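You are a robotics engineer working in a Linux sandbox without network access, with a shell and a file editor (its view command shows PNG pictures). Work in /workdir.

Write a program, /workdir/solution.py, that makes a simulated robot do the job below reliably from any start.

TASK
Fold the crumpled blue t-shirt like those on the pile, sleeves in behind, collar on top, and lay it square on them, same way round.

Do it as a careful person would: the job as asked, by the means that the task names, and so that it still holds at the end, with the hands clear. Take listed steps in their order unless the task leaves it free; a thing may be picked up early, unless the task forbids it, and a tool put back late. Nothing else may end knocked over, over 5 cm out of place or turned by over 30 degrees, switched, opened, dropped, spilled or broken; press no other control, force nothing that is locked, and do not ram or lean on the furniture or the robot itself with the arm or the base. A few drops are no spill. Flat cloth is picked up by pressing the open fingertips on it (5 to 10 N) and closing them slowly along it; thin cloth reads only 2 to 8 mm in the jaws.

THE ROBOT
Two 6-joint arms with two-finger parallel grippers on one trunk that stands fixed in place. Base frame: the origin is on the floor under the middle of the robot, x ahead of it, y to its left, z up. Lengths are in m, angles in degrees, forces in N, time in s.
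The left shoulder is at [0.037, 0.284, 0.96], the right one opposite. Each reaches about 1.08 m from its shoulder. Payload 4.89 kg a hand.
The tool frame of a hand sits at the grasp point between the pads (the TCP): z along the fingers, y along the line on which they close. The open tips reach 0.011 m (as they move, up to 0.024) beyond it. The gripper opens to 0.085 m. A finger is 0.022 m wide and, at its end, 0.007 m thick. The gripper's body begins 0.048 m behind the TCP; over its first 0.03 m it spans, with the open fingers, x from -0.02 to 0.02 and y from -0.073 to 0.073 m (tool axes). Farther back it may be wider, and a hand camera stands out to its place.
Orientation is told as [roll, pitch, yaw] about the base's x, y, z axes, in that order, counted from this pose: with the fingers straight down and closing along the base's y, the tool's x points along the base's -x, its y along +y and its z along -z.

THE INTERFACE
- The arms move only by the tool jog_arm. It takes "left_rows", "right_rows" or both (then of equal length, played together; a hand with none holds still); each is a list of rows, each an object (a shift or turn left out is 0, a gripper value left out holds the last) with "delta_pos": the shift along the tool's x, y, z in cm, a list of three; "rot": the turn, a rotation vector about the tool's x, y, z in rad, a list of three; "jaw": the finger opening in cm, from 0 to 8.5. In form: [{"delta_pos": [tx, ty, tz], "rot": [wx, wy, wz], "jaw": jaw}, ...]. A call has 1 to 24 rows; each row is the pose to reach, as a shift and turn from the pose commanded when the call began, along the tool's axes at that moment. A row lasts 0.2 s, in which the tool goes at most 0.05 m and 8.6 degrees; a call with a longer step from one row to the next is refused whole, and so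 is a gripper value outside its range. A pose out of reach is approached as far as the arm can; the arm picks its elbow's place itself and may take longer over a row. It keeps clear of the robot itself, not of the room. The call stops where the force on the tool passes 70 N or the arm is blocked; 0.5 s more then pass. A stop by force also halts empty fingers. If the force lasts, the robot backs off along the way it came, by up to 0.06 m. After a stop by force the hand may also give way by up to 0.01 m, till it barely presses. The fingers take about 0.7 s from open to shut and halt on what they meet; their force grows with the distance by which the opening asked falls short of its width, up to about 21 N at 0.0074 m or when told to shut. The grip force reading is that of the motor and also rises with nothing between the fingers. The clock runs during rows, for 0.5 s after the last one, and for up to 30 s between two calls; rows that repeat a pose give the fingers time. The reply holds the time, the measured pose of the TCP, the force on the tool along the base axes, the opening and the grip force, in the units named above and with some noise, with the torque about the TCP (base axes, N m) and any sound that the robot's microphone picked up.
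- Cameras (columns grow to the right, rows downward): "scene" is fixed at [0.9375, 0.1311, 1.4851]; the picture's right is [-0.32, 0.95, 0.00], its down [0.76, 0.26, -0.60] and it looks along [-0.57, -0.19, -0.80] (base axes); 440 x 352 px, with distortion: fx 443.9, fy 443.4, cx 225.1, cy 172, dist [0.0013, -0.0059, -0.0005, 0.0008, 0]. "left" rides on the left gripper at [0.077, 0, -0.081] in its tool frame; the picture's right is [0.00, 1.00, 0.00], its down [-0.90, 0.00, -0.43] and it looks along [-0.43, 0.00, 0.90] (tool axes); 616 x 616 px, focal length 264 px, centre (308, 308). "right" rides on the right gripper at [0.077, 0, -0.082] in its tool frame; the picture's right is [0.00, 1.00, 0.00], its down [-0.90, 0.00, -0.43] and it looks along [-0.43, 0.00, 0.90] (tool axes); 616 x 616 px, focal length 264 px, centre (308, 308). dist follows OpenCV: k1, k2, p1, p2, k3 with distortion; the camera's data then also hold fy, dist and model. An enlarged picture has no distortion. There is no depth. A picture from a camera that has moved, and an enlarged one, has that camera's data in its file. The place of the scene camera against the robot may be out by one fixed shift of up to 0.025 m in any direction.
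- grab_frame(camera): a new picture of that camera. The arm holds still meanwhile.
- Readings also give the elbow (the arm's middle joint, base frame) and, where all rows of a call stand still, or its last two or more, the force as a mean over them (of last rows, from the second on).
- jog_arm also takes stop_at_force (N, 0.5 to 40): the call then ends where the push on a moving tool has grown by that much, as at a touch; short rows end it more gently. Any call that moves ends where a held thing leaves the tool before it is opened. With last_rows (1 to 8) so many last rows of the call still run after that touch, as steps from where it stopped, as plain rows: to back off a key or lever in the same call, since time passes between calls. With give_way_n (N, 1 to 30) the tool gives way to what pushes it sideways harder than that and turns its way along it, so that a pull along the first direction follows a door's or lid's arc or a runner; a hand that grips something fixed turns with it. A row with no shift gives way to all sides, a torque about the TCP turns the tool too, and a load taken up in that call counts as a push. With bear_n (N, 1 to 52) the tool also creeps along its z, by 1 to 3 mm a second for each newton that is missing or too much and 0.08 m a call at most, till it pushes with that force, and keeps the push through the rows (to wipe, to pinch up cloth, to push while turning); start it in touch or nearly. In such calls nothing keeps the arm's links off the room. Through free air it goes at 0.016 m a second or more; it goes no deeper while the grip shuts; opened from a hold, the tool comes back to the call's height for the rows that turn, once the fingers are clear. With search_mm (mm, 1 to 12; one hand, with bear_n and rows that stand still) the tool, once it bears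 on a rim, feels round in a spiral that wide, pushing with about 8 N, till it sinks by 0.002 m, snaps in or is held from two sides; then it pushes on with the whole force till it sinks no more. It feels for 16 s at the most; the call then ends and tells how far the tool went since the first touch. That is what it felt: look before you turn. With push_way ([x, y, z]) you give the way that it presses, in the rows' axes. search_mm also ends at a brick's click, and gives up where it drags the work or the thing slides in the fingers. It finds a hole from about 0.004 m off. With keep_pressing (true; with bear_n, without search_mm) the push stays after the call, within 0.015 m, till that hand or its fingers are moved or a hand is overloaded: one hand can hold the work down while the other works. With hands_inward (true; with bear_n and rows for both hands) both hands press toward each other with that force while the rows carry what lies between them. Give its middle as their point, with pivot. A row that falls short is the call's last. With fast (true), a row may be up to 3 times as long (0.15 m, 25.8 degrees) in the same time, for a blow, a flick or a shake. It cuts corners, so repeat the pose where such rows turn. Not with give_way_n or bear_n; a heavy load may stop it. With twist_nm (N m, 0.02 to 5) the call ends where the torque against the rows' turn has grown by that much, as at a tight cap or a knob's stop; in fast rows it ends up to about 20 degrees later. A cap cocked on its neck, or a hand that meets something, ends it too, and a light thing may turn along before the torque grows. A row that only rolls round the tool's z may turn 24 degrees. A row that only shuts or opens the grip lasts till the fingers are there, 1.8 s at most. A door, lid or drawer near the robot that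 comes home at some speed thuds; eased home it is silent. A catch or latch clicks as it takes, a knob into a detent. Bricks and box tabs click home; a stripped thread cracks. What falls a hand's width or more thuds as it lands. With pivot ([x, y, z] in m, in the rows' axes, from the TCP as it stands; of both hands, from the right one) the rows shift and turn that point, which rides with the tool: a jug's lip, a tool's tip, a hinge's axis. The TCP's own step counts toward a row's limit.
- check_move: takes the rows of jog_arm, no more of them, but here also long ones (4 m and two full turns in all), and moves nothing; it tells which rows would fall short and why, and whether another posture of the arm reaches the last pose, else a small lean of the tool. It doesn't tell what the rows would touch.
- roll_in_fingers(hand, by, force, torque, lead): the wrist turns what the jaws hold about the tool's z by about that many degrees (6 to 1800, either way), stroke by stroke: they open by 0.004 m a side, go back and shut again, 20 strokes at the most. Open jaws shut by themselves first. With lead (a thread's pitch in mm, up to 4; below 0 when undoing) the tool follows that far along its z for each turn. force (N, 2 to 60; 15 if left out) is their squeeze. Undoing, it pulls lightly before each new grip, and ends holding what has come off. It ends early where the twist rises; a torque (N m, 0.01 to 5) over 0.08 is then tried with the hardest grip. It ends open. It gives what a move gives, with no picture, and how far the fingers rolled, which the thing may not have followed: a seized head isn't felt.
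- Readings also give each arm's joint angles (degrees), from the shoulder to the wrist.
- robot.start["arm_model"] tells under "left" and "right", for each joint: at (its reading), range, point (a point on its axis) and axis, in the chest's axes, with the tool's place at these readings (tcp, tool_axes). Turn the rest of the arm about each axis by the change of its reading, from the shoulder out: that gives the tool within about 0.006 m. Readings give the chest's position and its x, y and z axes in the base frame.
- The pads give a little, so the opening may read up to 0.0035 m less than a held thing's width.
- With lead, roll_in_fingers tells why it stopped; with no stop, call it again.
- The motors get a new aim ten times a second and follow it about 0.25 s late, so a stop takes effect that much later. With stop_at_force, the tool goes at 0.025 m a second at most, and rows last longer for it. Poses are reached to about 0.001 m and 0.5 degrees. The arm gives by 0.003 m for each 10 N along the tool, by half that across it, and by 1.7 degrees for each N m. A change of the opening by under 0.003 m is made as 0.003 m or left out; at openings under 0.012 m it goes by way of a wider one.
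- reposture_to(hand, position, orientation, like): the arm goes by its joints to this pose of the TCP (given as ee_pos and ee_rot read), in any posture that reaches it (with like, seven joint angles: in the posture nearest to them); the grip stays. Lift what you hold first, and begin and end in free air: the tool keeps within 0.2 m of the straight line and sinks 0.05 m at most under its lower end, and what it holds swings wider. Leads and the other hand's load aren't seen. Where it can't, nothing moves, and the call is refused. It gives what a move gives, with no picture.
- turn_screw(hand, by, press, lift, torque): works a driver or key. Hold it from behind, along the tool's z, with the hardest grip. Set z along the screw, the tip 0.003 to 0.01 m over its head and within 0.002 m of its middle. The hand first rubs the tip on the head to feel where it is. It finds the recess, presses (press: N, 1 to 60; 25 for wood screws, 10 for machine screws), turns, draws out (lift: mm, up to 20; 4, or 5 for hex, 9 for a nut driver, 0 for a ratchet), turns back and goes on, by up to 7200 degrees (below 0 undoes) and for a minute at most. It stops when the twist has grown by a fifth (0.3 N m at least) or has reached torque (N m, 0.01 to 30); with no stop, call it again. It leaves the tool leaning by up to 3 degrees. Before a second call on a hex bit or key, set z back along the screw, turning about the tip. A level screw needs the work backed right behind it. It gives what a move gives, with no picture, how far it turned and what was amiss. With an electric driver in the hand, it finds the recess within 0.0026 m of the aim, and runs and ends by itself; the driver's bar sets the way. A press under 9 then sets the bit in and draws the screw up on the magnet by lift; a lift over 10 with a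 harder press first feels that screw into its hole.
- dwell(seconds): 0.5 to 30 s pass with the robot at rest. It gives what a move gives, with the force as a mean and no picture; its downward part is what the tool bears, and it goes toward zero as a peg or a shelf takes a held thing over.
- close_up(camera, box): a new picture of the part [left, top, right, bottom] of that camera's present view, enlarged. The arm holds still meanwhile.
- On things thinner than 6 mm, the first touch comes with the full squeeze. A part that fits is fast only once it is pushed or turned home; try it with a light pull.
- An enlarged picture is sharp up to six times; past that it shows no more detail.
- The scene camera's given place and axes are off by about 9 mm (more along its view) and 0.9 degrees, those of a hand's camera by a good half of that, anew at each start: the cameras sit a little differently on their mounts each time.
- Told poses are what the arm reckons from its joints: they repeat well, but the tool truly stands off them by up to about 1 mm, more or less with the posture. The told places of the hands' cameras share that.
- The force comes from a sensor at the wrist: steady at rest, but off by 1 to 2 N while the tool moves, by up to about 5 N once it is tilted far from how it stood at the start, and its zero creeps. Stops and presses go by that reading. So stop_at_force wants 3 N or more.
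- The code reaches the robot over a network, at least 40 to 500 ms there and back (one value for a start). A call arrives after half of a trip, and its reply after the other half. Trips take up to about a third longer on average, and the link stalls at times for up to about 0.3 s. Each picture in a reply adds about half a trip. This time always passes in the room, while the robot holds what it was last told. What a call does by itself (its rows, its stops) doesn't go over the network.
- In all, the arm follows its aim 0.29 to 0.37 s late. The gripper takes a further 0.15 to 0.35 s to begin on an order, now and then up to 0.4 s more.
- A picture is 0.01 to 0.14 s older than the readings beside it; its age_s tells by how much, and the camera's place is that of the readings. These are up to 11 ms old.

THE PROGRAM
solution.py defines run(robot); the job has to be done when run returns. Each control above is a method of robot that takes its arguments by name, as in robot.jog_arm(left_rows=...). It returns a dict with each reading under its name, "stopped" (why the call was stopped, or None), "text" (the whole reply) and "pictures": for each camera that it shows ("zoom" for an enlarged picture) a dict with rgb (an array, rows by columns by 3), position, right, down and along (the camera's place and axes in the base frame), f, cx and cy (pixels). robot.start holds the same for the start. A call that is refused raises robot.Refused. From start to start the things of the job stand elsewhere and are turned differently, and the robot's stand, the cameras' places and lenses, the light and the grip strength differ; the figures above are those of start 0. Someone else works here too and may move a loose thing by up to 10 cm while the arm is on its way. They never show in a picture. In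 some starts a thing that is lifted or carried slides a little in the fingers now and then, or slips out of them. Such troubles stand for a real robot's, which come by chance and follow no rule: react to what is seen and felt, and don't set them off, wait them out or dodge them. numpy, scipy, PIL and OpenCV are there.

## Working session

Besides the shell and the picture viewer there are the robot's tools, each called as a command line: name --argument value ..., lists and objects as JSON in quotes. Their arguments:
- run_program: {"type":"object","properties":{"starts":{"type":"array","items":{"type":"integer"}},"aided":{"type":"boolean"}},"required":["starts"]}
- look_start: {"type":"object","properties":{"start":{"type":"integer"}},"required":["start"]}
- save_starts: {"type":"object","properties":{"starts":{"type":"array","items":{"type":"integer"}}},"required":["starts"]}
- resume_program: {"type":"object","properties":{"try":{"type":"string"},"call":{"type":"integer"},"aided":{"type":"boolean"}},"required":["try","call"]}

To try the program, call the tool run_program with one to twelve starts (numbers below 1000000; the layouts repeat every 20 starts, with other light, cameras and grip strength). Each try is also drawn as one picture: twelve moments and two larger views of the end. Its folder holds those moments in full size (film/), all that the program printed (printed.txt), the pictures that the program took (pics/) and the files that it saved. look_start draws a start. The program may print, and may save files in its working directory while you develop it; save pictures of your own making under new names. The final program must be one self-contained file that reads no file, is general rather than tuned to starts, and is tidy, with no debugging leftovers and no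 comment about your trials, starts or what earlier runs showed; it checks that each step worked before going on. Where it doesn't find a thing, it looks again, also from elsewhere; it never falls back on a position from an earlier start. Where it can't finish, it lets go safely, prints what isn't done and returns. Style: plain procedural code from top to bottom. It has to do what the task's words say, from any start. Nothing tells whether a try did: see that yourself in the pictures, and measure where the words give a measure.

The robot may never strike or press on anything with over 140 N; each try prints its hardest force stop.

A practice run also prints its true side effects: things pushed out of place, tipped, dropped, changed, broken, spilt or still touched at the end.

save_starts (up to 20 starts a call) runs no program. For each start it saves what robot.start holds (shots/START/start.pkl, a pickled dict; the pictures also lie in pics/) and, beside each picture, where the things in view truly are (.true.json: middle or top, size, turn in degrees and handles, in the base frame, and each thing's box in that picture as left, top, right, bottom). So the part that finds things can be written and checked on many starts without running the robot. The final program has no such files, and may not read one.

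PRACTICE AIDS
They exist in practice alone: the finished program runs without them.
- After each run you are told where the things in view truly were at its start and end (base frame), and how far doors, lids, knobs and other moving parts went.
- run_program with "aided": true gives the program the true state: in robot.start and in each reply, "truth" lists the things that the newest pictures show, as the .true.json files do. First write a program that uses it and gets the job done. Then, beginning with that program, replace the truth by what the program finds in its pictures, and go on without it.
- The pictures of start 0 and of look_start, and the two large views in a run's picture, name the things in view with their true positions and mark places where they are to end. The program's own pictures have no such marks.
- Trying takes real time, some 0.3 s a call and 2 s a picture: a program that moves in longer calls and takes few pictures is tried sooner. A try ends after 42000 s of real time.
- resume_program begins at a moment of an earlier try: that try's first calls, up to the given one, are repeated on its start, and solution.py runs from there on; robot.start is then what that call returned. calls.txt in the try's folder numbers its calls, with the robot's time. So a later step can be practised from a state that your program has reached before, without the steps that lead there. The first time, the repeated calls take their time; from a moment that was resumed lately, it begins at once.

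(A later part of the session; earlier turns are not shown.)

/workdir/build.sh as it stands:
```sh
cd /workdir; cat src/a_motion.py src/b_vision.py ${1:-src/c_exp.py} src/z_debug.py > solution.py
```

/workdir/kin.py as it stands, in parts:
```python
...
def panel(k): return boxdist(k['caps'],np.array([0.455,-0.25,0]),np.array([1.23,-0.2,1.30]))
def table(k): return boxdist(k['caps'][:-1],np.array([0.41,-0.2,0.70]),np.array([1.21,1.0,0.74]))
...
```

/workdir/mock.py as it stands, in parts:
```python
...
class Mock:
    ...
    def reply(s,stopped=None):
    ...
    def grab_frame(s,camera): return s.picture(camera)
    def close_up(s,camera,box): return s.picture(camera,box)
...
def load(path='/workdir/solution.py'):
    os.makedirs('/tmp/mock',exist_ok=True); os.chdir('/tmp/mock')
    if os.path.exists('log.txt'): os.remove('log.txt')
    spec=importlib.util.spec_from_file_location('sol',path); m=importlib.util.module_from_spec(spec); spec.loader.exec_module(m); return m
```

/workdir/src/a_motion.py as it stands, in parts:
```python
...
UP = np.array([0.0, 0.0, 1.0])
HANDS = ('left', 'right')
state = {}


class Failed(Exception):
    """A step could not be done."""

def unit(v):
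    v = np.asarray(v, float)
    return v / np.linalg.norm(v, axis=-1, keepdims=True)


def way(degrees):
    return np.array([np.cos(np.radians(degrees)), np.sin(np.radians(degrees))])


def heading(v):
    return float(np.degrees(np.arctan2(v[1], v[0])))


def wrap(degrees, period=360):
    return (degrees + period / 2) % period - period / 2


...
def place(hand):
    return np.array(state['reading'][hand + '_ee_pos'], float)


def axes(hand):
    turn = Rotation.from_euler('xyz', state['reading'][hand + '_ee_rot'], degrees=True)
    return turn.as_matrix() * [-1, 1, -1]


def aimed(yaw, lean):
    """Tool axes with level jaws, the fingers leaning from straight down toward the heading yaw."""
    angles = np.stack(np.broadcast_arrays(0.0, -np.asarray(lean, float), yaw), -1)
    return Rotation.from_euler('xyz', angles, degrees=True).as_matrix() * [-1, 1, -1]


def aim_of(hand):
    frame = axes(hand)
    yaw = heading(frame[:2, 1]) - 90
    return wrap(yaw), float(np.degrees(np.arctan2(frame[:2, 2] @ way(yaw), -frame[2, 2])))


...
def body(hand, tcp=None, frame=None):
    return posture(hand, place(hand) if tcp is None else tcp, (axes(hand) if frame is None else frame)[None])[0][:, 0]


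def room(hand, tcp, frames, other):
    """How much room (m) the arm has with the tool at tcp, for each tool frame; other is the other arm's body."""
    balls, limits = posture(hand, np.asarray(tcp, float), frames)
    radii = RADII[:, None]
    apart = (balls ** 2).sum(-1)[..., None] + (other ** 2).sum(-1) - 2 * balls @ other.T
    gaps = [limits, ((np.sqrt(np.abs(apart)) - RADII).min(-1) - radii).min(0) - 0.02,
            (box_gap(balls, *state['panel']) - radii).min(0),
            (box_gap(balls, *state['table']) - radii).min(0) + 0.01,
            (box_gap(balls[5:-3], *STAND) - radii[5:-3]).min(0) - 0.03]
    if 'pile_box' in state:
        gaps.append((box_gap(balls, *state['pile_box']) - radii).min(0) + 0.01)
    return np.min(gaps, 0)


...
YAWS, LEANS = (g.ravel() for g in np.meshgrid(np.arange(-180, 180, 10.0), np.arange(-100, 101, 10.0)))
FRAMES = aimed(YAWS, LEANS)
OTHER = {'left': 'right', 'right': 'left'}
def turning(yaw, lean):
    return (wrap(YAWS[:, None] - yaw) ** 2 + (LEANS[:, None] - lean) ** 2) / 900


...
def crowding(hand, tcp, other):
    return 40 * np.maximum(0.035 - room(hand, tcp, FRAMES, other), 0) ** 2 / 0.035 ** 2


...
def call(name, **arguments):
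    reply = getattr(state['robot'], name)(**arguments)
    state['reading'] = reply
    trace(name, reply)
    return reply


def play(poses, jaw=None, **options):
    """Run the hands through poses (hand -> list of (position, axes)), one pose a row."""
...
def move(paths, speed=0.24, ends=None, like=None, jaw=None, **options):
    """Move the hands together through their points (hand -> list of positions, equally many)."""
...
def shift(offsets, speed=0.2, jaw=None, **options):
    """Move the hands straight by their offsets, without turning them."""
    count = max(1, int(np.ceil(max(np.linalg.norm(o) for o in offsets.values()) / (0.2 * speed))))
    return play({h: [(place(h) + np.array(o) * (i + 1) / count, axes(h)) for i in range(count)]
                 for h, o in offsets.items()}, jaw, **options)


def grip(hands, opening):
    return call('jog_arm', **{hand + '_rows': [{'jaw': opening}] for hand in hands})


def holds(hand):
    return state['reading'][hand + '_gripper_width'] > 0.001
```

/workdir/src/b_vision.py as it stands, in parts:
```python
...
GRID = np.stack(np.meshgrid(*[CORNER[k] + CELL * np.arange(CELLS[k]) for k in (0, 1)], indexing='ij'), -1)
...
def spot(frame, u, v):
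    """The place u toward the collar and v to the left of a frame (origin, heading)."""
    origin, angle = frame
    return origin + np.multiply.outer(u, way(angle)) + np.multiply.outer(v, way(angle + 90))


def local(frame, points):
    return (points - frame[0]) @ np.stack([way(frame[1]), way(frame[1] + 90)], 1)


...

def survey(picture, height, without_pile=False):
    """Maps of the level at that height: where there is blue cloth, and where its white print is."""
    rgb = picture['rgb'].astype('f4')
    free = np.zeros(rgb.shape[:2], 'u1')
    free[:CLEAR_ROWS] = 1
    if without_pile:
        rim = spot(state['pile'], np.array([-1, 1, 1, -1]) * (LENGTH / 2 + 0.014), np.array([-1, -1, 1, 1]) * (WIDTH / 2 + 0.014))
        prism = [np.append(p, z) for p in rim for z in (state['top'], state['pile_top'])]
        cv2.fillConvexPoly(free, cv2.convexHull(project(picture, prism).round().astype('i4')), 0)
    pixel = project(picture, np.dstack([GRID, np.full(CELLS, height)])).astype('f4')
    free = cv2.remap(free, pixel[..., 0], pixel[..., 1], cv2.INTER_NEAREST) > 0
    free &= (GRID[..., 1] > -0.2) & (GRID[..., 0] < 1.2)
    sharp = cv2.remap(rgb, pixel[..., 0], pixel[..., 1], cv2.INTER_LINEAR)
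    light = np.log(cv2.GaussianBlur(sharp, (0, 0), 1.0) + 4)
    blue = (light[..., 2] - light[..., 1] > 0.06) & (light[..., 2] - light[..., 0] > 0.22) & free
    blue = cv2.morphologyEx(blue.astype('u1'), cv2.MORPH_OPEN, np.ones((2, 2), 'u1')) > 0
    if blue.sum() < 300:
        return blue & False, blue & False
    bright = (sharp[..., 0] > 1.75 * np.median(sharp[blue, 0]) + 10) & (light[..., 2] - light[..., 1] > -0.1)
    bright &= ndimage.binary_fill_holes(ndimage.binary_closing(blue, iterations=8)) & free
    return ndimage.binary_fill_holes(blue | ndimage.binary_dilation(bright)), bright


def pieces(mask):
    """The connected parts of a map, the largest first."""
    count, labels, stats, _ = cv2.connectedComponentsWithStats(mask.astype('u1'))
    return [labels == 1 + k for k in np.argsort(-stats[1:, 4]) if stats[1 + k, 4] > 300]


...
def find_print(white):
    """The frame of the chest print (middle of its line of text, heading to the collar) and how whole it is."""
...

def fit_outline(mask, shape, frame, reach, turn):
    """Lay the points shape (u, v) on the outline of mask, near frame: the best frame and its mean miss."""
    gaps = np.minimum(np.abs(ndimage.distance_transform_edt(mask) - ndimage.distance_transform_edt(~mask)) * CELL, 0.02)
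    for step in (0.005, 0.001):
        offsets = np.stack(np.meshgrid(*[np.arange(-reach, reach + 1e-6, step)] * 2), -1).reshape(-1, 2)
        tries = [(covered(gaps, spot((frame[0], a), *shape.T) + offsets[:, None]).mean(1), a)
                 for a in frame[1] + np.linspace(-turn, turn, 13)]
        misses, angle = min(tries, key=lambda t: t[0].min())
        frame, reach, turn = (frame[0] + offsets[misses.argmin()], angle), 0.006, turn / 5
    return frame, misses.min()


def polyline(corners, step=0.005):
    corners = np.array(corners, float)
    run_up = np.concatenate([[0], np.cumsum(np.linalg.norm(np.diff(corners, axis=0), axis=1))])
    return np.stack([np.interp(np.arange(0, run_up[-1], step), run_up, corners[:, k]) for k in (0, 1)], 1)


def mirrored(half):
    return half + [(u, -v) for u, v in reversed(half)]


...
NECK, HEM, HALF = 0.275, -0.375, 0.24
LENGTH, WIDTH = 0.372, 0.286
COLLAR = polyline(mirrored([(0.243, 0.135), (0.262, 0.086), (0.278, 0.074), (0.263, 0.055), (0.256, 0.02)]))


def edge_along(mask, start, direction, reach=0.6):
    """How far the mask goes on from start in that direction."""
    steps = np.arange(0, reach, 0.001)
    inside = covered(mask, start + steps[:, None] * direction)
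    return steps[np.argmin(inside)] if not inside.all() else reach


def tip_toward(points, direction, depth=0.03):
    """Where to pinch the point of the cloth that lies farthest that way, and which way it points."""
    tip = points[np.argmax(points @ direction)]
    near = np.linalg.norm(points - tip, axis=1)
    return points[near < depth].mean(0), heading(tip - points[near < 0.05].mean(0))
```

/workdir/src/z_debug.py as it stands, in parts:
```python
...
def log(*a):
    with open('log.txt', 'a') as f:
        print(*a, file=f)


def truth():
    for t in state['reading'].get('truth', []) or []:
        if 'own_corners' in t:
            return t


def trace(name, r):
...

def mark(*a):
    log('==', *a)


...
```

```bash
cd /workdir && python3 - <<'E'
import re
s=open('src/a_motion.py').read()
s=s.replace("""HANDS = ('left', 'right')
state = {}
""","""HANDS = ('left', 'right')
TOP, PILE_TOP = 0.74, 0.779                                     # heights of the table and of the pile
TABLE = np.array([0.41, -0.2, 0.70]), np.array([1.21, 1.0, TOP])
PANEL = np.array([0.455, -0.25, 0]), np.array([1.23, -0.2, 1.30])
state = {}
""")
s=s.replace("*state['panel']","*PANEL").replace("*state['table']","*TABLE")
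s=s.replace("""    trace(name, reply)
    return reply
""","""    trace(name, reply)
    if 'left the tool' in (reply['stopped'] or ''):
        raise Failed('the cloth slipped out of the fingers')
    return reply
""")
open('src/a_motion.py','w').write(s)
s=open('src/b_vision.py').read()
s=s.replace("""        rim = spot(state['pile'], np.array([-1, 1, 1, -1]) * (LENGTH / 2 + 0.014), np.array([-1, -1, 1, 1]) * (WIDTH / 2 + 0.014))
        prism = [np.append(p, z) for p in rim for z in (state['top'], state['pile_top'])]
""","""        prism = [np.append(p, z) for p in pile_corners(0.016) for z in (TOP, PILE_TOP)]
""")
s=s.replace("""def survey(""","""def pile_corners(margin=0.0):
    side = WIDTH / 2 + margin
    return spot(state['pile'], np.array([CROSS - margin] * 2 + [NECK + margin] * 2), np.array([-side, side, side, -side]))


def survey(""")
s=s.replace("""def fit_outline(""","""def prints(white):
    \"\"\"The chest prints on a map, the largest first.\"\"\"
    found = [find_print(white & near) for near in pieces(ndimage.distance_transform_edt(~white) < 17)] if white.any() else []
    return [label for label in found if label]


def fit_outline(""")
s=s.replace("""LENGTH, WIDTH = 0.372, 0.286
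COLLAR = polyline(mirrored([(0.243, 0.135), (0.262, 0.086), (0.278, 0.074), (0.263, 0.055), (0.256, 0.02)]))
""","""CROSS, WIDTH = -0.097, 0.286
NECKLINE = [(0.243, 0.135), (0.262, 0.086), (0.278, 0.074), (0.263, 0.055), (0.256, 0.02)]
COLLAR = polyline(mirrored(NECKLINE))
FOLDED = polyline(mirrored([(CROSS, 0), (CROSS, WIDTH / 2), (0.24, WIDTH / 2)] + NECKLINE))
""")
open('src/b_vision.py','w').write(s)
E
cat > src/c_steps.py <<'E'


def look(hand):
    picture = state['robot'].grab_frame(camera=hand)['pictures'][hand]
    mark('picture', state.update(n=state['n'] + 1) or state['n'])
    return picture


def view_from(xy, height, lean=0):
    """A picture from the left hand's camera, held over xy."""
    target = np.array([xy[0], xy[1] - 0.077, height])
    rise = place('left') + max(0.0, min(0.1, height - place('left')[2])) * UP
    move({'left': [rise, target]}, speed=0.45, ends={'left': (-90, lean)}, jaw=8.5)
    return look('left')


def find_pile():
    """Measure where the pile lies, from straight above it."""
    guess = spot(state['pile'], 0.09, 0) if 'pile' in state else np.array([0.72, 0.55])
    for offset, height in (((0, 0), 1.22), ((0, 0), 1.4), ((0.1, 0.2), 1.35), ((0, -0.2), 1.35)):
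        over = guess + offset
        for _ in range(2):
            cloth, white = survey(view_from(over, height), PILE_TOP)
            fits = [fit_outline(cloth, FOLDED, label['frame'], 0.015, 4) for label in prints(white)]
            mark('pile', [(np.round(f[0], 3), round(f[1], 1), round(miss, 4)) for f, miss in fits])
            frames = [frame for frame, miss in fits if miss < 0.009]
            if not frames:
                break
            frame = min(frames, key=lambda f: np.linalg.norm(spot(f, 0.09, 0) - guess))
            if np.abs(spot(frame, 0.09, 0) - over).max() < 0.08:
                state['pile'] = frame
                state['pile_box'] = np.append(pile_corners().min(0), TOP), np.append(pile_corners().max(0), PILE_TOP)
                return
            over, height = spot(frame, 0.09, 0), 1.22
    raise Failed('the pile is not to be found')


def find_cloth(level=TOP + 0.006):
    """The maps of the shirt and of its print, seen from above the free part of the table."""
    for over, height, lean in (((0.7, 0.28), 1.28, 11), ((0.72, 0.4), 1.45, 0), ((0.72, 0.75), 1.45, 0)):
        cloth, white = survey(view_from(over, height, lean), level, without_pile=True)
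        if pieces(cloth):
            return pieces(cloth)[0], white & pieces(cloth)[0]
    raise Failed('the shirt is not to be found')


def find_strip(level):
    """The frame, the two side edges and the near end of a shirt whose sides are folded in."""
    cloth, white = find_cloth(level)
    if not prints(white):
        raise Failed('the print does not show')
    frame = prints(white)[0]['frame']
    for _ in range(2):
        end = -edge_along(cloth, frame[0], way(frame[1] + 180))
        stations = np.linspace(end + 0.04, 0.2, 12)
        left, right = (np.array([edge_along(cloth, p, way(frame[1] + side)) for p in spot(frame, stations, 0)]) for side in (90, -90))
        slope, middle = np.polyfit(stations, (left - right) / 2, 1)
        frame = spot(frame, 0, middle), frame[1] + np.degrees(slope)
    collar, miss = fit_outline(cloth, COLLAR, frame, 0.05, 8)
    along, aside = local(frame, spot(collar, NECK, 0)) - (NECK, 0)
    mark('strip', np.round(frame[0], 3), round(frame[1], 1), 'end', round(end, 3), 'collar', round(along, 3), round(aside, 3), round(miss, 4),
         'widths', (1000 * (left + right)).astype(int))
    return {'cloth': cloth, 'frame': (spot(frame, along, 0), frame[1]), 'end': end - along, 'widths': left + right, 'aside': aside}


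def side_of(shirt, u, side, inset):
    """The place at u that lies inset from the shirt's left (side 1) or right (-1) edge."""
    frame = shirt['frame']
    reach = np.median([edge_along(shirt['cloth'], spot(frame, u + d, 0), way(frame[1] + 90 * side)) for d in (-0.01, 0, 0.01)])
    return spot(frame, u, side * (reach - inset))


# ---------------------------------------------------------------- handling cloth

def at(xy, z):
    return np.append(xy, z)


def press(hand, xy, along, opening=3.5, level=TOP, depth=0.0, force=4, yaw=None):
    """Set the open fingertips on the cloth, the jaws closing across the heading along."""
    other = body(OTHER[hand])
    point = at(xy, level + 0.025)
    cost = crowding(hand, point, other) + (LEANS / 15) ** 2 + (wrap(YAWS - along, 180) / 20) ** 2
    cost += (wrap(YAWS - aim_of(hand)[0]) / 120) ** 2 if yaw is None else (wrap(YAWS - yaw) / 40) ** 2
    best = np.argmin(cost)
    if room(hand, point, FRAMES[best:best + 1], other)[0] < 0.005:
        raise Failed('the cloth lies out of reach')
    aim, frame = (YAWS[best], LEANS[best]), FRAMES[best]
    touch = at(xy, level) - 0.0235 * frame[:, 2] + 0.011 * abs(frame[2, 0]) * UP
    move({hand: [touch + (0.09 + depth) * UP, touch + (0.012 + depth) * UP]}, speed=0.4, ends={hand: aim}, like={hand: aim}, jaw=opening)
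    play({hand: [(touch + d * UP, frame) for d in np.arange(0.008 + depth, -0.0081, -0.004)]}, stop_at_force=force)
    mark('press', hand, np.round(xy, 3), aim)


def pinch(*hands, lift=0.04):
    """Close the fingers that press on the cloth, raise them a little and check that they hold it."""
    grip(hands, 0)
    shift({hand: lift * UP for hand in hands}, speed=0.1)
    if not all(holds(hand) for hand in hands):
        raise Failed('the fingers caught no cloth')


def release(*hands):
    grip(hands, 4)
    shift({hand: 0.06 * UP - 0.04 * axes(hand)[:, 2] for hand in hands}, speed=0.24)


def stretch(limit):
    """Draw the right hand away from the left until the cloth is taut; the distance between the hands then."""
    gap = place('left') - place('right')
    move({'right': [place('left') - unit(gap) * limit]}, speed=0.1, stop_at_force=3)
    span = np.linalg.norm(place('left') - place('right'))
    mark('span', round(span, 3), kind('left'), kind('right'))
    return span


def carry(lefts, rights, span, **options):
    """Move the left hand through its points and the right through its (y, z), span nearer to the robot."""
    lefts, rights = np.array(lefts, float), np.array(rights, float)
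    x = lefts[:, 0] - np.sqrt(span ** 2 - ((lefts[:, 1:] - rights) ** 2).sum(1))
    move({'left': lefts, 'right': np.c_[x, rights]}, **options)


def rest_right():
    move({'right': [(0.29, -0.16, 1.08)]}, speed=0.45, like={'right': (20, 0)})


def park():
    """Bring the right hand round the near edge of the panel."""
    here = place('right')
    if here[0] > 0.43:
        shift({'right': [0, min(0, -0.38 - here[1]), 0]})
    shift({'right': [0.32 - here[0], 0, 0]})
    move({'right': [(0.28, -0.2, 1.1)]}, speed=0.45, ends={'right': (20, 0)})


# ---------------------------------------------------------------- the job

def take_diagonal(xy, along):
    """Hang the shirt from the left hand's pinch at xy, and take the point that hangs lowest with the right."""
    press('left', xy, along, opening=3)
    pinch('left')
    move({'left': [(0.6, 0.16, 1.2), (0.52, 0.18, 1.56)], 'right': [place('right'), (0.3, -0.22, 1.12)]}, speed=0.32)
    move({'left': [(0.64, 0.23, 1.41), (0.95, 0.35, 1.02)], 'right': [place('right'), (0.42, 0.1, 1.1)]}, ends={'right': (30, 15)})
    tail = pieces(survey(look('right'), TOP + 0.006, without_pile=True)[0])
    if not tail:
        raise Failed('the end of the hanging shirt is not to be seen')
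    press('right', *tip_toward(GRID[tail[0]], way(205)))
    pinch('right')


def lay_diagonal():
    """Stretch the shirt between the hands and draw it onto the table, so that its far shoulder lies free."""
    carry([(0.94, 0.4, 1.15), (0.94, 0.47, 1.27)], [(0.22, 1.02), (0.25, 1.25)], 0.6, speed=0.32)
    span = stretch(0.78) - 0.02
    carry([(0.95, 0.2, 1.1), (0.97, -0.09, 0.85)], [(0.03, 1.08), (-0.14, 0.93)], span, speed=0.3)
    release('left')


def take_shoulder():
    points = GRID[find_cloth()[0]]
    distance = np.linalg.norm(np.c_[points, np.full(len(points), TOP)] - place('right'), axis=1)
    ring = points[np.abs(distance - 0.572) < 0.005]
    if not len(ring):
        raise Failed('the shirt is not spread far enough')
    edge = ring[np.argmax(ring[:, 1])]
    xy = points[np.linalg.norm(points - edge, axis=1) < 0.04].mean(0)
    press('left', xy, heading(xy - place('right')[:2]))
    pinch('left')


def lay_side(v):
    """Hang the shirt by one side and draw it onto the table."""
    carry([(0.85, 0.35, 1.05), (0.95, 0.47, 1.31)], [(0.1, 1.05), (0.35, 1.24)], 0.53, speed=0.32)
    span = stretch(0.66) - 0.012
    sag = 0.05 * (v % 2)
    carry([(0.96, 0.15, 1.02 + sag), (0.965, -0.11, 0.78)], [(0.08, 0.99 + sag), (-0.135, 0.78)], span, speed=0.24 if v % 4 < 2 else 0.42)
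    release(*HANDS)
    rest_right()


def find_flat():
    cloth, white = find_cloth()
    if not prints(white):
        raise Failed('the print does not show')
    label = prints(white)[0]
    collar, miss = fit_outline(cloth, COLLAR, label['frame'], 0.05, 12)
    mark('flat', np.round(label['frame'][0], 3), label['frame'][1], {k: round(label[k], 3) for k in ('width', 'height', 'skew')},
         'collar', np.round(local(label['frame'], collar[0]), 3), round(collar[1], 1), round(miss, 4))
    if abs(label['frame'][1]) > 30:
        raise Failed('the shirt lies askew')
    return cloth, label['frame'], collar


def fold_sides(cloth, frame, collar, v):
    """Lift the shirt by its left fold line and lay it down over its right side, both sleeves behind."""
    start = spot(collar, 0.17, WIDTH / 2)
    shoulder = start + (edge_along(cloth, start, way(collar[1]), 0.1) - 0.02) * way(collar[1])
    back = way(frame[1] + 180)
    reach = min(edge_along(cloth, shoulder + 0.3 * back, back) + 0.3 - 0.035, (shoulder[0] - TABLE[0][0] - 0.02) / -back[0])
    press('left', shoulder, frame[1])
    press('right', shoulder + reach * back, frame[1])
    pinch(*HANDS)
    fold = pile_corners()[:, 1].min() - 0.03 - WIDTH
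    y = np.clip(shoulder[1], fold + 0.15, fold + 0.22)
    carry([(0.98, y - 0.05, 1.0), (0.98, y, 1.27)], [(y - 0.05, 1.0), (y, 1.27)], reach - 0.015, speed=0.3)
    span = stretch(reach + 0.06) - 0.008
    turn = TOP + WIDTH + (0.014, 0.0, 0.028)[v % 3]
    track = [(fold + 0.03, turn + 0.075), (fold - 0.04, turn), (fold + 0.02, turn), (fold + WIDTH, TOP + 0.032)]
    carry([(0.98, *p) for p in track], track, span, speed=0.16)
    release(*HANDS)
    rest_right()


def take_cross(shirt):
    angle = shirt['frame'][1]
    press('left', side_of(shirt, -0.087, 1, 0.02), angle + 90, depth=0.008, force=5, yaw=-90)
    press('right', side_of(shirt, -0.087, -1, 0.02), angle + 90, depth=0.008, force=5, yaw=-100)
    half = np.linalg.norm((place('left') - place('right'))[:2]) / 2
    pinch(*HANDS)
    return half


def tuck_hem(shirt):
    """Lift the strip by its cross fold and lay it down over its hem."""
    half = take_cross(shirt)
    y = (place('left')[1] + place('right')[1]) / 2
    track = [(0.73, 1.0), (0.77, TOP + 0.335), (0.43, TOP + 0.04)]
    move({hand: [(x, y + side * half, z) for x, z in track] for hand, side in zip(HANDS, (1, -1))}, speed=0.18,
         like={hand: (-90, 0) for hand in HANDS})
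    release(*HANDS)
    rest_right()


def steady(hand, points, others):
    """The one aim that leaves the most room all along the points, and that room."""
    rooms = np.min([room(hand, p, FRAMES, o) for p, o in zip(points, others)], 0)
    best = np.argmax(np.minimum(rooms, 0.025) - 0.0005 * turning(-90, 0)[:, 0])
    return (YAWS[best], LEANS[best]), rooms[best]


def swing_on(shirt, v):
    half = take_cross(shirt)
    find = np.array(SWING)
    for push in np.arange(0.06, -0.2, -0.01):
        u = find[:, 0] - 0.51 + CROSS + push * np.minimum(1, np.arange(len(find))[::-1] / 3)
        tracks = {hand: np.c_[spot(state['pile'], u, side * half), find[:, 1]] for hand, side in zip(HANDS, (1, -1))}
        aim, space = steady('right', tracks['right'], [body('left', p, aimed(-90, 0)) + [0, 0.05, 0] for p in tracks['left']])
        if space > 0.015:
            break
    aims = {'right': aim, 'left': steady('left', tracks['left'], [body('right', p, aimed(*aim)) for p in tracks['right']])[0]}
    mark('swing', round(push, 2), aims)
    move({hand: [(0.68, place(hand)[1], 1.0), (0.66, place(hand)[1] + 0.03, 1.2), tracks[hand][0] + 0.01 * UP] for hand in HANDS}, ends=aims, like=aims)
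    call('dwell', seconds=1.5)
    play({hand: [(p, aimed(*aims[hand])) for p in tracks[hand]] for hand in HANDS}, fast=True)
    release(*HANDS)
    rest_right()


def slide_on(shirt, walk):
    angle, pile = shirt['frame'][1], state['pile']
    near = shirt['end'] + 0.02
    press('left', side_of(shirt, 0.19, 1, 0.012), angle, depth=0.02, force=6)
    press('right', side_of(shirt, near + 0.01, 1, 0.022) - 0.01 * way(angle), angle + 90, depth=0.02, force=6, yaw=-100)
    pinch(*HANDS)
    span = np.linalg.norm(place('left') - place('right'))
    goal = spot(pile, CROSS + 0.02, WIDTH / 2 - 0.015)
    short = max(0.0, goal[1] + 0.42 - np.sqrt(1.05 ** 2 - (goal[0] - 0.06) ** 2))
    right = goal - short * way(pile[1] + 90)
    left = right + span * way(pile[1] + (np.degrees(np.arcsin(min(short / span, 0.5))) if walk else 0))
    z = PILE_TOP + 0.065
    paths = {hand: [at(0.8 * place(hand)[:2] + 0.2 * end, z), at(0.2 * place(hand)[:2] + 0.8 * end, z), at(end, z - 0.02)]
             for hand, end in zip(HANDS, (left, right))}
    move(paths, speed=0.12, like={'left': aim_of('left'), 'right': (-100, -20)})
    release(*HANDS)
    rest_right()
    view_from(spot(pile, 0.09, -0.05), 1.2)
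    xy = right + 0.005 * way(pile[1]) if walk else right + 0.16 * way(pile[1]) + 0.003 * way(pile[1] + 90)
    press('left', xy, pile[1], level=PILE_TOP, depth=0.02, force=6)
    pinch('left', lift=0.02)
    shift({'left': at(short * way(pile[1] + 90), 0)}, speed=0.08)
    release('left')
E
cat > src/d_exp.py <<'E'


def run(robot):
    state.update(robot=robot, reading=robot.start, n=0)
    xs = [0.5912, 0.5376, 0.5919, 0.6207, 0.5693, 0.5316, 0.6429, 0.533, 0.5365, 0.5884, 0.5279, 0.5452]
    v = int(np.argmin(np.abs(np.array(xs) - place('left')[0])))
    park()
    find_pile()
    take_diagonal(*tip_toward(GRID[find_cloth()[0]], way(100)))
    lay_diagonal()
    take_shoulder()
    lay_side(v)
    fold_sides(*find_flat(), v)
    shirt = find_strip(TOP + 0.008)
    if v % 2 == (v // 4) % 2:
        swing_on(shirt, v)
    else:
        tuck_hem(shirt)
        slide_on(find_strip(TOP + 0.014), v % 4 < 2)
    view_from(spot(state['pile'], 0.09, -0.02), 1.2)
    state['robot'].close_up(camera='left', box=[128, 0, 488, 360])
E
cat >> src/z_debug.py <<'E'


def kind(hand):
    t = truth()
    if t:
        d = np.linalg.norm(np.array(t['own_corners']) - place(hand), axis=1)
        return f'{hand[0]}{d.argmin()}:{d.min():.3f}'
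E
echo 'cd /workdir; cat src/a_motion.py src/b_vision.py src/c_steps.py ${1:-src/d_exp.py} src/z_debug.py > solution.py' > build.sh; cat t4.out
```

```text
(no output)
```

```bash
cd /workdir && cat > t1.py <<'E'
import mock, numpy as np, sys, inspect
W=(230,230,240)
def dry(case,pile,verbose):
    m=mock.load()
    def poly(fr,pts): return m.spot(fr,*np.array(pts,float).T)
    def label(fr,z): return [(poly(fr,[(-.01,-.093),(-.01,.093),(.01,.093),(.01,-.093)]),z,W),(poly(fr,[(.025,-.012),(.025,.012),(.123,.025),(.123,-.025)]),z,W)]
    def folded(fr,end,z): return [(poly(fr,m.mirrored([(end,0),(end,.143),(.24,.143)]+m.NECKLINE)),z,mock.BLUE)]+label(fr,z)
    def scene(s):
        names=[f.function for f in inspect.stack()]; out=folded(pile,-0.097,0.779)
        def tri(tip,d):
            tip=np.array(tip); d=m.way(d); e=np.array([-d[1],d[0]]); return [([tip,tip+0.2*d+0.1*e,tip+0.2*d-0.1*e],0.745,mock.BLUE)]
        done=getattr(s,'done',set()); s.done=done
        if 'find_pile' in names: return out
        if 'take_diagonal' in names: return tri((0.56,0.19),25)+out
        if 'take_shoulder' in names: return [([(0.41,-0.14),(0.95,-0.1),(0.87,0.17),(0.77,0.28),(0.64,0.31),(0.48,0.33),(0.41,0.1)],0.745,mock.BLUE)]+out
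        if 'find_flat' in names:
            fr=(np.array([0.76,0.07]),-5.); return [(poly(fr,m.mirrored([(-.34,0),(-.34,.24),(0,.24),(-.01,.285),(.13,.35),(.215,.205)]+m.NECKLINE)),0.746,mock.BLUE)]+label(fr,0.746)+out
        if 'find_strip' in names:
            y=m.pile_corners()[:,1].min()-0.173; lv=[f.frame.f_locals['level'] for f in inspect.stack() if f.function=='find_strip'][0]
            return (folded((np.array([0.755,y]),1.),-0.34,lv) if lv<0.75 else folded((np.array([0.51,y]),1.),-0.09,lv))+out
        return tri((0.69,0.06),270)+out
    r=mock.Mock(case,scene,verbose=verbose)
    m.run(r); print('case',case,'think %.0f t %.0f'%(r.think,r.t)); 
    if verbose or 'Traceback' in open('log.txt').read(): print(''.join(l for l in open('log.txt') if not l.startswith('#')))
if __name__=='__main__':
    piles=[(np.array([0.61,0.515]),5.),(np.array([0.6,0.571]),-5.),(np.array([0.61,0.54]),0.)]
    for k,c in enumerate(map(int,sys.argv[2:])): dry(c,piles[c%3],k<int(sys.argv[1]))
E
cat t4.out; sed -i 's/^def swing_on/SWING = [(0.412, 1.202), (0.552, 1.166), (0.678, 1.094), (0.639, 1.213), (0.662, 1.07), (0.672, 0.979), (0.632, 0.903), (0.602, 0.877), (0.52, 0.82)]\n\n\ndef swing_on/' src/c_steps.py; sh build.sh && python3 t1.py 1 1
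```

```text
1 t=1 2 r[ 0.7  -0.38  1.06](0,0) 
2 t=4 10 r[ 0.32 -0.38  1.06](0,0) 
3 t=6 3 r[ 0.28 -0.2   1.1 ](20,0) 
4 t=8 7 l[0.72 0.47 1.22](-90,0) 
6 t=10 4 l[0.7  0.2  1.28](-90,11) 
8 t=13 7 l[0.69 0.04 0.78](-90,0) 
9 t=16 5 l[0.69 0.04 0.76](-90,0) 
10 t=18 1 l[0.69 0.04 0.76](-90,0) 
11 t=19 2 l[0.69 0.04 0.8 ](-90,0) 
12 t=23 13 l[0.52 0.18 1.56](-70,50) r[ 0.3  -0.22  1.12](20,0) 
13 t=27 15 l[0.95 0.35 1.02](-70,30) r[0.42 0.1  1.1 ](30,15) 
15 t=29 5 r[0.58 0.2  0.78](30,0) 
16 t=32 5 r[0.58 0.2  0.76](30,0) 
17 t=34 1 r[0.58 0.2  0.76](30,0) 
18 t=35 2 r[0.58 0.2  0.8 ](30,0) 
19 t=38 9 l[0.94 0.47 1.27](-30,40) r[0.38 0.25 1.25](70,30) 
20 t=42 10 r[0.21 0.18 1.24](70,30) 
21 t=45 12 l[ 0.97 -0.09  0.85](-30,50) r[ 0.22 -0.14  0.93](70,-10) 
22 t=47 1 l[ 0.97 -0.09  0.85](-30,50) 
23 t=48 2 l[ 0.94 -0.07  0.94](-30,50) 
24 t=51 7 l[0.7  0.2  1.28](-90,11) 
26 t=54 8 l[0.5  0.31 0.78](-120,0) 
27 t=56 5 l[0.5  0.31 0.76](-120,0) 
28 t=59 1 l[0.5  0.31 0.76](-120,0) 
29 t=60 2 l[0.5  0.31 0.8 ](-120,0) 
30 t=63 13 l[0.95 0.47 1.31](-40,100) r[0.44 0.35 1.24](70,30) 
31 t=66 7 r[0.31 0.32 1.22](70,30) 
32 t=71 17 l[ 0.97 -0.11  0.78](-40,50) r[ 0.32 -0.14  0.78](70,-10) 
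33 t=73 1 l[ 0.97 -0.11  0.78](-40,50) r[ 0.32 -0.14  0.78](70,-10) 
34 t=75 3 l[ 0.94 -0.09  0.87](-40,50) r[ 0.32 -0.13  0.88](70,-10) 
35 t=76 3 r[ 0.29 -0.16  1.08](40,-10) 
36 t=79 8 l[0.7  0.2  1.28](-90,11) 
38 t=82 9 l[0.99 0.2  0.78](-10,20) 
39 t=84 5 l[0.99 0.2  0.76](-10,20) 
40 t=89 17 r[0.48 0.24 0.78](-40,-30) BAD {'arms': (-0.097, 11)}
41 t=91 5 r[0.48 0.24 0.76](-40,-30) 
42 t=94 1 l[0.99 0.2  0.76](-10,20) r[0.48 0.24 0.76](-40,-30) 
43 t=95 2 l[0.99 0.2  0.8 ](-10,20) r[0.48 0.24 0.8 ](-40,-30) 
44 t=99 14 l[0.98 0.24 1.27](-50,90) r[0.47 0.24 1.27](50,50) BAD {'arms': (-0.047, 5)}
45 t=101 4 r[0.39 0.24 1.27](50,50) 
46 t=107 24 l[0.98 0.38 0.77](-50,20) r[0.4  0.38 0.77](70,50) BAD {'arms': (-0.002, 1)}
47 t=109 1 l[0.98 0.38 0.77](-50,20) r[0.4  0.38 0.77](70,50) 
48 t=111 3 l[0.97 0.39 0.87](-50,20) r[0.39 0.35 0.86](70,50) 
49 t=113 8 r[ 0.29 -0.16  1.08](20,0) 
50 t=115 7 l[0.7  0.2  1.28](-90,11) 
52 t=118 7 l[0.67 0.36 0.78](-90,0) 
53 t=121 7 l[0.67 0.36 0.76](-90,0) 
54 t=124 10 r[0.66 0.12 0.79](-50,30) 
55 t=127 7 r[0.66 0.12 0.76](-50,30) 
56 t=130 1 l[0.67 0.36 0.76](-90,0) r[0.66 0.12 0.76](-50,30) 
57 t=131 2 l[0.67 0.36 0.8 ](-90,0) r[0.66 0.12 0.8 ](-50,30) 
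58 t=136 23 l[0.43 0.36 0.78](-80,-20) r[0.43 0.12 0.78](-80,-10) 
59 t=139 1 l[0.43 0.36 0.78](-80,-20) r[0.43 0.12 0.78](-80,-10) 
60 t=140 3 l[0.43 0.34 0.88](-80,-20) r[0.43 0.11 0.88](-80,-10) 
61 t=143 8 r[ 0.29 -0.16  1.08](10,10) 
62 t=145 7 l[0.7  0.2  1.28](-90,11) 
64 t=148 9 l[0.7  0.37 0.8 ](0,0) 
65 t=152 10 l[0.7  0.37 0.76](0,0) 
66 t=155 12 r[0.44 0.36 0.8 ](-90,0) 
67 t=159 10 r[0.44 0.36 0.76](-90,0) 
68 t=161 1 l[0.7  0.37 0.76](0,0) r[0.44 0.36 0.76](-90,0) 
69 t=162 2 l[0.7  0.37 0.8 ](0,0) r[0.44 0.36 0.8 ](-90,0) 
70 t=166 12 l[0.76 0.63 0.82](0,0) r[0.52 0.52 0.82](-90,-50) 
71 t=168 1 l[0.76 0.63 0.82](0,0) r[0.52 0.52 0.82](-90,-50) 
72 t=170 3 l[0.76 0.63 0.92](0,0) r[0.52 0.49 0.91](-90,-50) 
73 t=173 13 r[ 0.29 -0.16  1.08](20,0) 
74 t=175 7 l[0.69 0.44 1.2 ](-90,0) 
76 t=178 7 l[0.52 0.52 0.83](-10,0) 
77 t=182 10 l[0.52 0.52 0.79](-10,0) 
78 t=184 1 l[0.52 0.52 0.79](-10,0) 
79 t=186 1 l[0.52 0.52 0.81](-10,0) 
80 t=190 12 l[0.54 0.71 0.81](-10,0) 
81 t=192 1 l[0.54 0.71 0.81](-10,0) 
82 t=193 3 l[0.54 0.71 0.91](-10,0) 
83 t=196 7 l[0.69 0.47 1.2 ](-90,0) 
case 1 think 4 t 197
== picture 5
== pile [(array([0.601, 0.572]), np.float64(-5.1), np.float64(0.002))]
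== picture 7
== press left [0.691 0.039] (np.float64(-90.0), np.float64(0.0))
== picture 14
== press right [0.582 0.201] (np.float64(30.0), np.float64(0.0))
== span 0.78 None None
== picture 25
== press left [0.495 0.311] (np.float64(-120.0), np.float64(0.0))
== span 0.66 None None
== picture 37
== flat [0.76  0.069] -5.5 {'width': np.float64(0.186), 'height': np.float64(0.123), 'skew': np.float64(0.001)} collar [0.002 0.003] -5.1 0.002
== press left [0.993 0.195] (np.float64(-10.0), np.float64(20.0))
== press right [0.47  0.245] (np.float64(-40.0), np.float64(-30.0))
== span 0.586 None None
== picture 51
== strip [0.755 0.234] 1.1 end -0.338 collar 0.002 -0.001 0.002 widths [285 285 287 290 287 289 289 287 287 285 286 287]
== press left [0.667 0.355] (np.float64(-90.0), np.float64(0.0))
== press right [0.672 0.108] (np.float64(-50.0), np.float64(30.0))
== picture 63
== strip [0.51  0.234] 1.0 end -0.089 collar 0.002 -0.0 0.002 widths [289 289 287 287 287 287 288 287 287 287 289 289]
== press left [0.699 0.37 ] (np.float64(0.0), np.float64(0.0))
== press right [0.438 0.355] (np.float64(-90.0), np.float64(0.0))
== picture 75
== press left [0.524 0.516] (np.float64(-10.0), np.float64(0.0))
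== picture 84
/workdir/solution.py:149: UserWarning: Gimbal lock detected. Setting third angle to zero since it is not possible to uniquely determine all angles.
  reply = getattr(state['robot'], name)(**arguments)
```

```bash
cd /workdir && python3 - <<'E'
s=open('src/c_steps.py').read()
a=s.index("def press("); b=s.index("def release(")
s=s[:a]+'''def pinch_aims(spots):
    """Aims with room for the hands at their spots (hand -> point, heading, yaw wished), leaning little."""
    costs = {}
    for hand, (point, along, yaw) in spots.items():
        other = body(OTHER[hand]) + (9 if OTHER[hand] in spots else 0)
        costs[hand] = crowding(hand, point, other) + (LEANS / 15) ** 2 + (wrap(YAWS - along, 180) / 20) ** 2
        costs[hand] += (wrap(YAWS - aim_of(hand)[0]) / 120) ** 2 if yaw is None else (wrap(YAWS - yaw) / 40) ** 2
    chosen = {hand: cost.argmin() for hand, cost in costs.items()}
    if len(spots) == 2:
        lefts = np.argsort(costs['left'])[:16]
        pairs = np.array([costs['left'][k] + costs['right'] + sum(
            crowding('right', spots['right'][0] + d * UP, body('left', spots['left'][0] + d * UP, FRAMES[k])) for d in (0, 0.06)) for k in lefts])
        chosen = {'left': lefts[pairs.min(1).argmin()], 'right': pairs.min(0).argmin()}
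    bodies = {hand: body(hand, spots[hand][0], FRAMES[chosen[hand]]) if hand in spots else body(hand) for hand in HANDS}
    if any(room(hand, spots[hand][0], FRAMES[[k]], bodies[OTHER[hand]])[0] < 0.005 for hand, k in chosen.items()):
        raise Failed('the cloth lies out of reach')
    return {hand: (YAWS[k], LEANS[k]) for hand, k in chosen.items()}


def pinch(spots, opening=3.5, level=TOP, depth=0.0, force=4, lift=0.04):
    """Pinch up the cloth at the spots (hand -> xy, heading that the jaws close across, yaw wished or None)."""
    aims = pinch_aims({hand: (at(xy, level + 0.025), along, yaw) for hand, (xy, along, yaw) in spots.items()})
    frames = {hand: aimed(*aim) for hand, aim in aims.items()}
    touch = {hand: at(spots[hand][0], level) - 0.0235 * f[:, 2] + 0.011 * abs(f[2, 0]) * UP for hand, f in frames.items()}
    move({hand: [p + (0.07 + depth) * UP, p + (0.012 + depth) * UP] for hand, p in touch.items()},
         speed=0.4, ends=aims, like=aims, jaw=opening)
    for hand in spots:
        play({hand: [(touch[hand] + d * UP, frames[hand]) for d in np.arange(0.008 + depth, -0.0081, -0.004)]}, stop_at_force=force)
        mark('pinch', hand, np.round(spots[hand][0], 3), aims[hand], 'z %.4f' % (place(hand)[2] - touch[hand][2]))
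    grip(spots, 0)
    shift({hand: lift * UP for hand in spots}, speed=0.1)
    if not all(holds(hand) for hand in spots):
        raise Failed('the fingers caught no cloth')


'''+s[b:]
s=s.replace("""    press('left', xy, along, opening=3)
    pinch('left')
""","""    pinch({'left': (xy, along, None)}, opening=3)
""")
s=s.replace("""    press('right', *tip_toward(GRID[tail[0]], way(205)))
    pinch('right')
""","""    pinch({'right': (*tip_toward(GRID[tail[0]], way(205)), None)})
""")
s=s.replace("""    press('left', xy, heading(xy - place('right')[:2]))
    pinch('left')
""","""    pinch({'left': (xy, heading(xy - place('right')[:2]), None)})
""")
s=s.replace("""    press('left', shoulder, frame[1])
    press('right', shoulder + reach * back, frame[1])
    pinch(*HANDS)
""","""    pinch({'left': (shoulder, frame[1], 0), 'right': (shoulder + reach * back, frame[1], None)})
""")
s=s.replace("""    y = np.clip(shoulder[1], fold + 0.15, fold + 0.22)
    carry([(0.98, y - 0.05, 1.0), (0.98, y, 1.27)], [(y - 0.05, 1.0), (y, 1.27)], reach - 0.015, speed=0.3)
""","""    track = [(0.14, 0.9), (0.12, 1.12), (fold + 0.17, 1.27)]
    carry([(0.98, *p) for p in track], track, reach - 0.015, speed=0.3)
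""")
s=s.replace("""    press('left', side_of(shirt, -0.087, 1, 0.02), angle + 90, depth=0.008, force=5, yaw=-90)
    press('right', side_of(shirt, -0.087, -1, 0.02), angle + 90, depth=0.008, force=5, yaw=-100)
    half = np.linalg.norm((place('left') - place('right'))[:2]) / 2
    pinch(*HANDS)
    return half
""","""    ends = {hand: side_of(shirt, -0.087, side, 0.02) for hand, side in zip(HANDS, (1, -1))}
    pinch({hand: (xy, angle + 90, -90) for hand, xy in ends.items()}, depth=0.008, force=5)
    return np.linalg.norm(ends['left'] - ends['right']) / 2
""")
s=s.replace("""    press('left', side_of(shirt, 0.19, 1, 0.012), angle, depth=0.02, force=6)
    press('right', side_of(shirt, near + 0.01, 1, 0.022) - 0.01 * way(angle), angle + 90, depth=0.02, force=6, yaw=-100)
    pinch(*HANDS)
""","""    pinch({'left': (side_of(shirt, 0.19, 1, 0.012), angle, 0),
           'right': (side_of(shirt, near + 0.01, 1, 0.022) - 0.01 * way(angle), angle + 90, -100)}, depth=0.02, force=6)
""")
s=s.replace("""    press('left', xy, pile[1], level=PILE_TOP, depth=0.02, force=6)
    pinch('left', lift=0.02)
""","""    pinch({'left': (xy, pile[1], 0)}, level=PILE_TOP, depth=0.02, force=6, lift=0.02)
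""")
open('src/c_steps.py','w').write(s)
s=open('src/z_debug.py').read()
s=s.replace("""def mark(*a):
    log('==', *a)
""","""def mark(*a):
    log('==', ' '.join(map(str, a)).replace('np.float64', '').replace('array', ''))
""")
open('src/z_debug.py','w').write(s)
E
cat t4.out; sh build.sh && python3 -W ignore t1.py 1 1 | sed -n '/^3[6-9] /,/^6[0-9] /p;/^case/,$p'; python3 -W ignore t1.py 0 0 2 3 5
```

```text
36 t=79 8 l[0.7  0.2  1.28](-90,11) 
38 t=82 10 l[0.98 0.2  0.78](-20,30) r[0.48 0.24 0.78](-30,-30) 
39 t=85 5 l[0.98 0.2  0.76](-20,30) 
40 t=87 5 r[0.48 0.24 0.76](-30,-30) 
41 t=90 1 l[0.98 0.2  0.76](-20,30) r[0.48 0.24 0.76](-30,-30) 
42 t=91 2 l[0.98 0.2  0.8 ](-20,30) r[0.48 0.24 0.8 ](-30,-30) 
43 t=94 11 l[0.98 0.26 1.27](-60,70) r[0.47 0.26 1.27](-60,-40) BAD {'arms': (0.004, 10)}
44 t=96 4 r[0.39 0.26 1.27](-80,-40) BAD {'arms': (-0.013, 3)}
45 t=102 24 l[0.98 0.38 0.77](-60,30) r[0.4  0.38 0.77](-90,-50) BAD {'arms': (-0.015, 0)}
46 t=104 1 l[0.98 0.38 0.77](-60,30) r[0.4  0.38 0.77](-90,-50) 
47 t=106 3 l[0.97 0.39 0.87](-60,30) r[0.4  0.34 0.86](-90,-50) 
48 t=109 11 r[ 0.29 -0.16  1.08](10,0) 
49 t=111 7 l[0.7  0.2  1.28](-90,11) 
51 t=114 9 l[0.67 0.36 0.79](-90,10) r[0.66 0.12 0.79](-50,30) 
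52 t=118 7 l[0.67 0.36 0.76](-90,10) 
53 t=121 7 r[0.66 0.12 0.76](-50,30) 
54 t=123 1 l[0.67 0.36 0.76](-90,10) r[0.66 0.12 0.76](-50,30) 
55 t=124 2 l[0.67 0.36 0.8 ](-90,10) r[0.66 0.12 0.8 ](-50,30) 
56 t=130 23 l[0.43 0.36 0.78](-80,-20) r[0.43 0.11 0.78](-80,0) 
57 t=132 1 l[0.43 0.36 0.78](-80,-20) r[0.43 0.11 0.78](-80,0) 
58 t=134 3 l[0.43 0.35 0.88](-80,-20) r[0.43 0.11 0.88](-80,0) 
59 t=136 8 r[ 0.29 -0.16  1.08](10,10) 
60 t=138 7 l[0.7  0.2  1.28](-90,11) 
case 1 think 5 t 187
== picture 5
== pile [(([0.601, 0.572]), (-5.1), (0.002))]
== picture 7
== pinch left [0.691 0.039] ((-90.0), (0.0)) z -0.0080
== picture 14
== pinch right [0.582 0.201] ((30.0), (0.0)) z -0.0080
== span 0.78 None None
== picture 25
== pinch left [0.495 0.311] ((-120.0), (0.0)) z -0.0080
== span 0.66 None None
== picture 37
== flat [0.76  0.069] -5.5 {'width': (0.186), 'height': (0.123), 'skew': (0.001)} collar [0.002 0.003] -5.1 0.002
== pinch left [0.993 0.195] ((-20.0), (30.0)) z -0.0081
== pinch right [0.47  0.245] ((-30.0), (-30.0)) z -0.0081
== span 0.586 None None
== picture 50
== strip [0.755 0.234] 1.1 end -0.338 collar 0.002 -0.001 0.002 widths [285 285 287 289 287 289 289 287 289 285 285 288]
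== pinch left [0.667 0.355] ((-90.0), (10.0)) z -0.0080
== pinch right [0.672 0.108] ((-50.0), (30.0)) z -0.0081
== picture 61
== strip [0.509 0.234] 1.0 end -0.089 collar 0.002 0.001 0.002 widths [289 289 287 287 287 287 288 287 287 287 289 289]
== pinch left [0.699 0.37 ] ((0.0), (0.0)) z -0.0080
== pinch right [0.438 0.355] ((-90.0), (0.0)) z -0.0080
== picture 72
== pinch left [0.524 0.516] ((0.0), (0.0)) z -0.0080
== picture 81

1 t=2 3 r[ 0.32 -0.23  1.06](0,0) BAD {'right panel': (0.008, 0)}
31 t=68 17 l[ 0.97 -0.11  0.78](-40,50) r[ 0.32 -0.14  0.78](70,-10) BAD {'arms': (0.01, 2)}
43 t=94 4 r[0.39 0.22 1.27](-70,-50) BAD {'arms': (-0.017, 3)}
44 t=97 13 l[0.98 0.04 1.04](-50,45) r[0.4  0.04 1.04](-110,-50) BAD {'arms': (-0.014, 0)}
case 0 think 4 t 142
32 t=68 10 l[ 0.97 -0.11  0.78](-40,50) r[ 0.32 -0.14  0.78](70,-10) BAD {'arms': (0.014, 1)}
43 t=92 11 l[0.98 0.25 1.27](-60,70) r[0.47 0.25 1.27](-60,-40) BAD {'arms': (0.007, 10)}
44 t=94 4 r[0.39 0.25 1.27](-70,-40) BAD {'arms': (-0.015, 3)}
45 t=98 13 l[0.98 0.11 1.05](-60,40) r[0.4  0.11 1.05](-110,-51) BAD {'arms': (-0.015, 0)}
case 2 think 4 t 142
43 t=93 4 r[0.39 0.22 1.27](-70,-50) BAD {'arms': (-0.017, 3)}
44 t=97 13 l[0.98 0.04 1.04](-50,45) r[0.4  0.04 1.04](-110,-50) BAD {'arms': (-0.014, 0)}
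case 3 think 5 t 184
43 t=95 11 l[0.98 0.25 1.27](-60,70) r[0.47 0.25 1.27](-60,-40) BAD {'arms': (0.007, 10)}
44 t=97 4 r[0.39 0.25 1.27](-70,-40) BAD {'arms': (-0.015, 3)}
45 t=101 13 l[0.98 0.11 1.05](-60,40) r[0.4  0.11 1.05](-110,-51) BAD {'arms': (-0.015, 0)}
case 5 think 4 t 145
```

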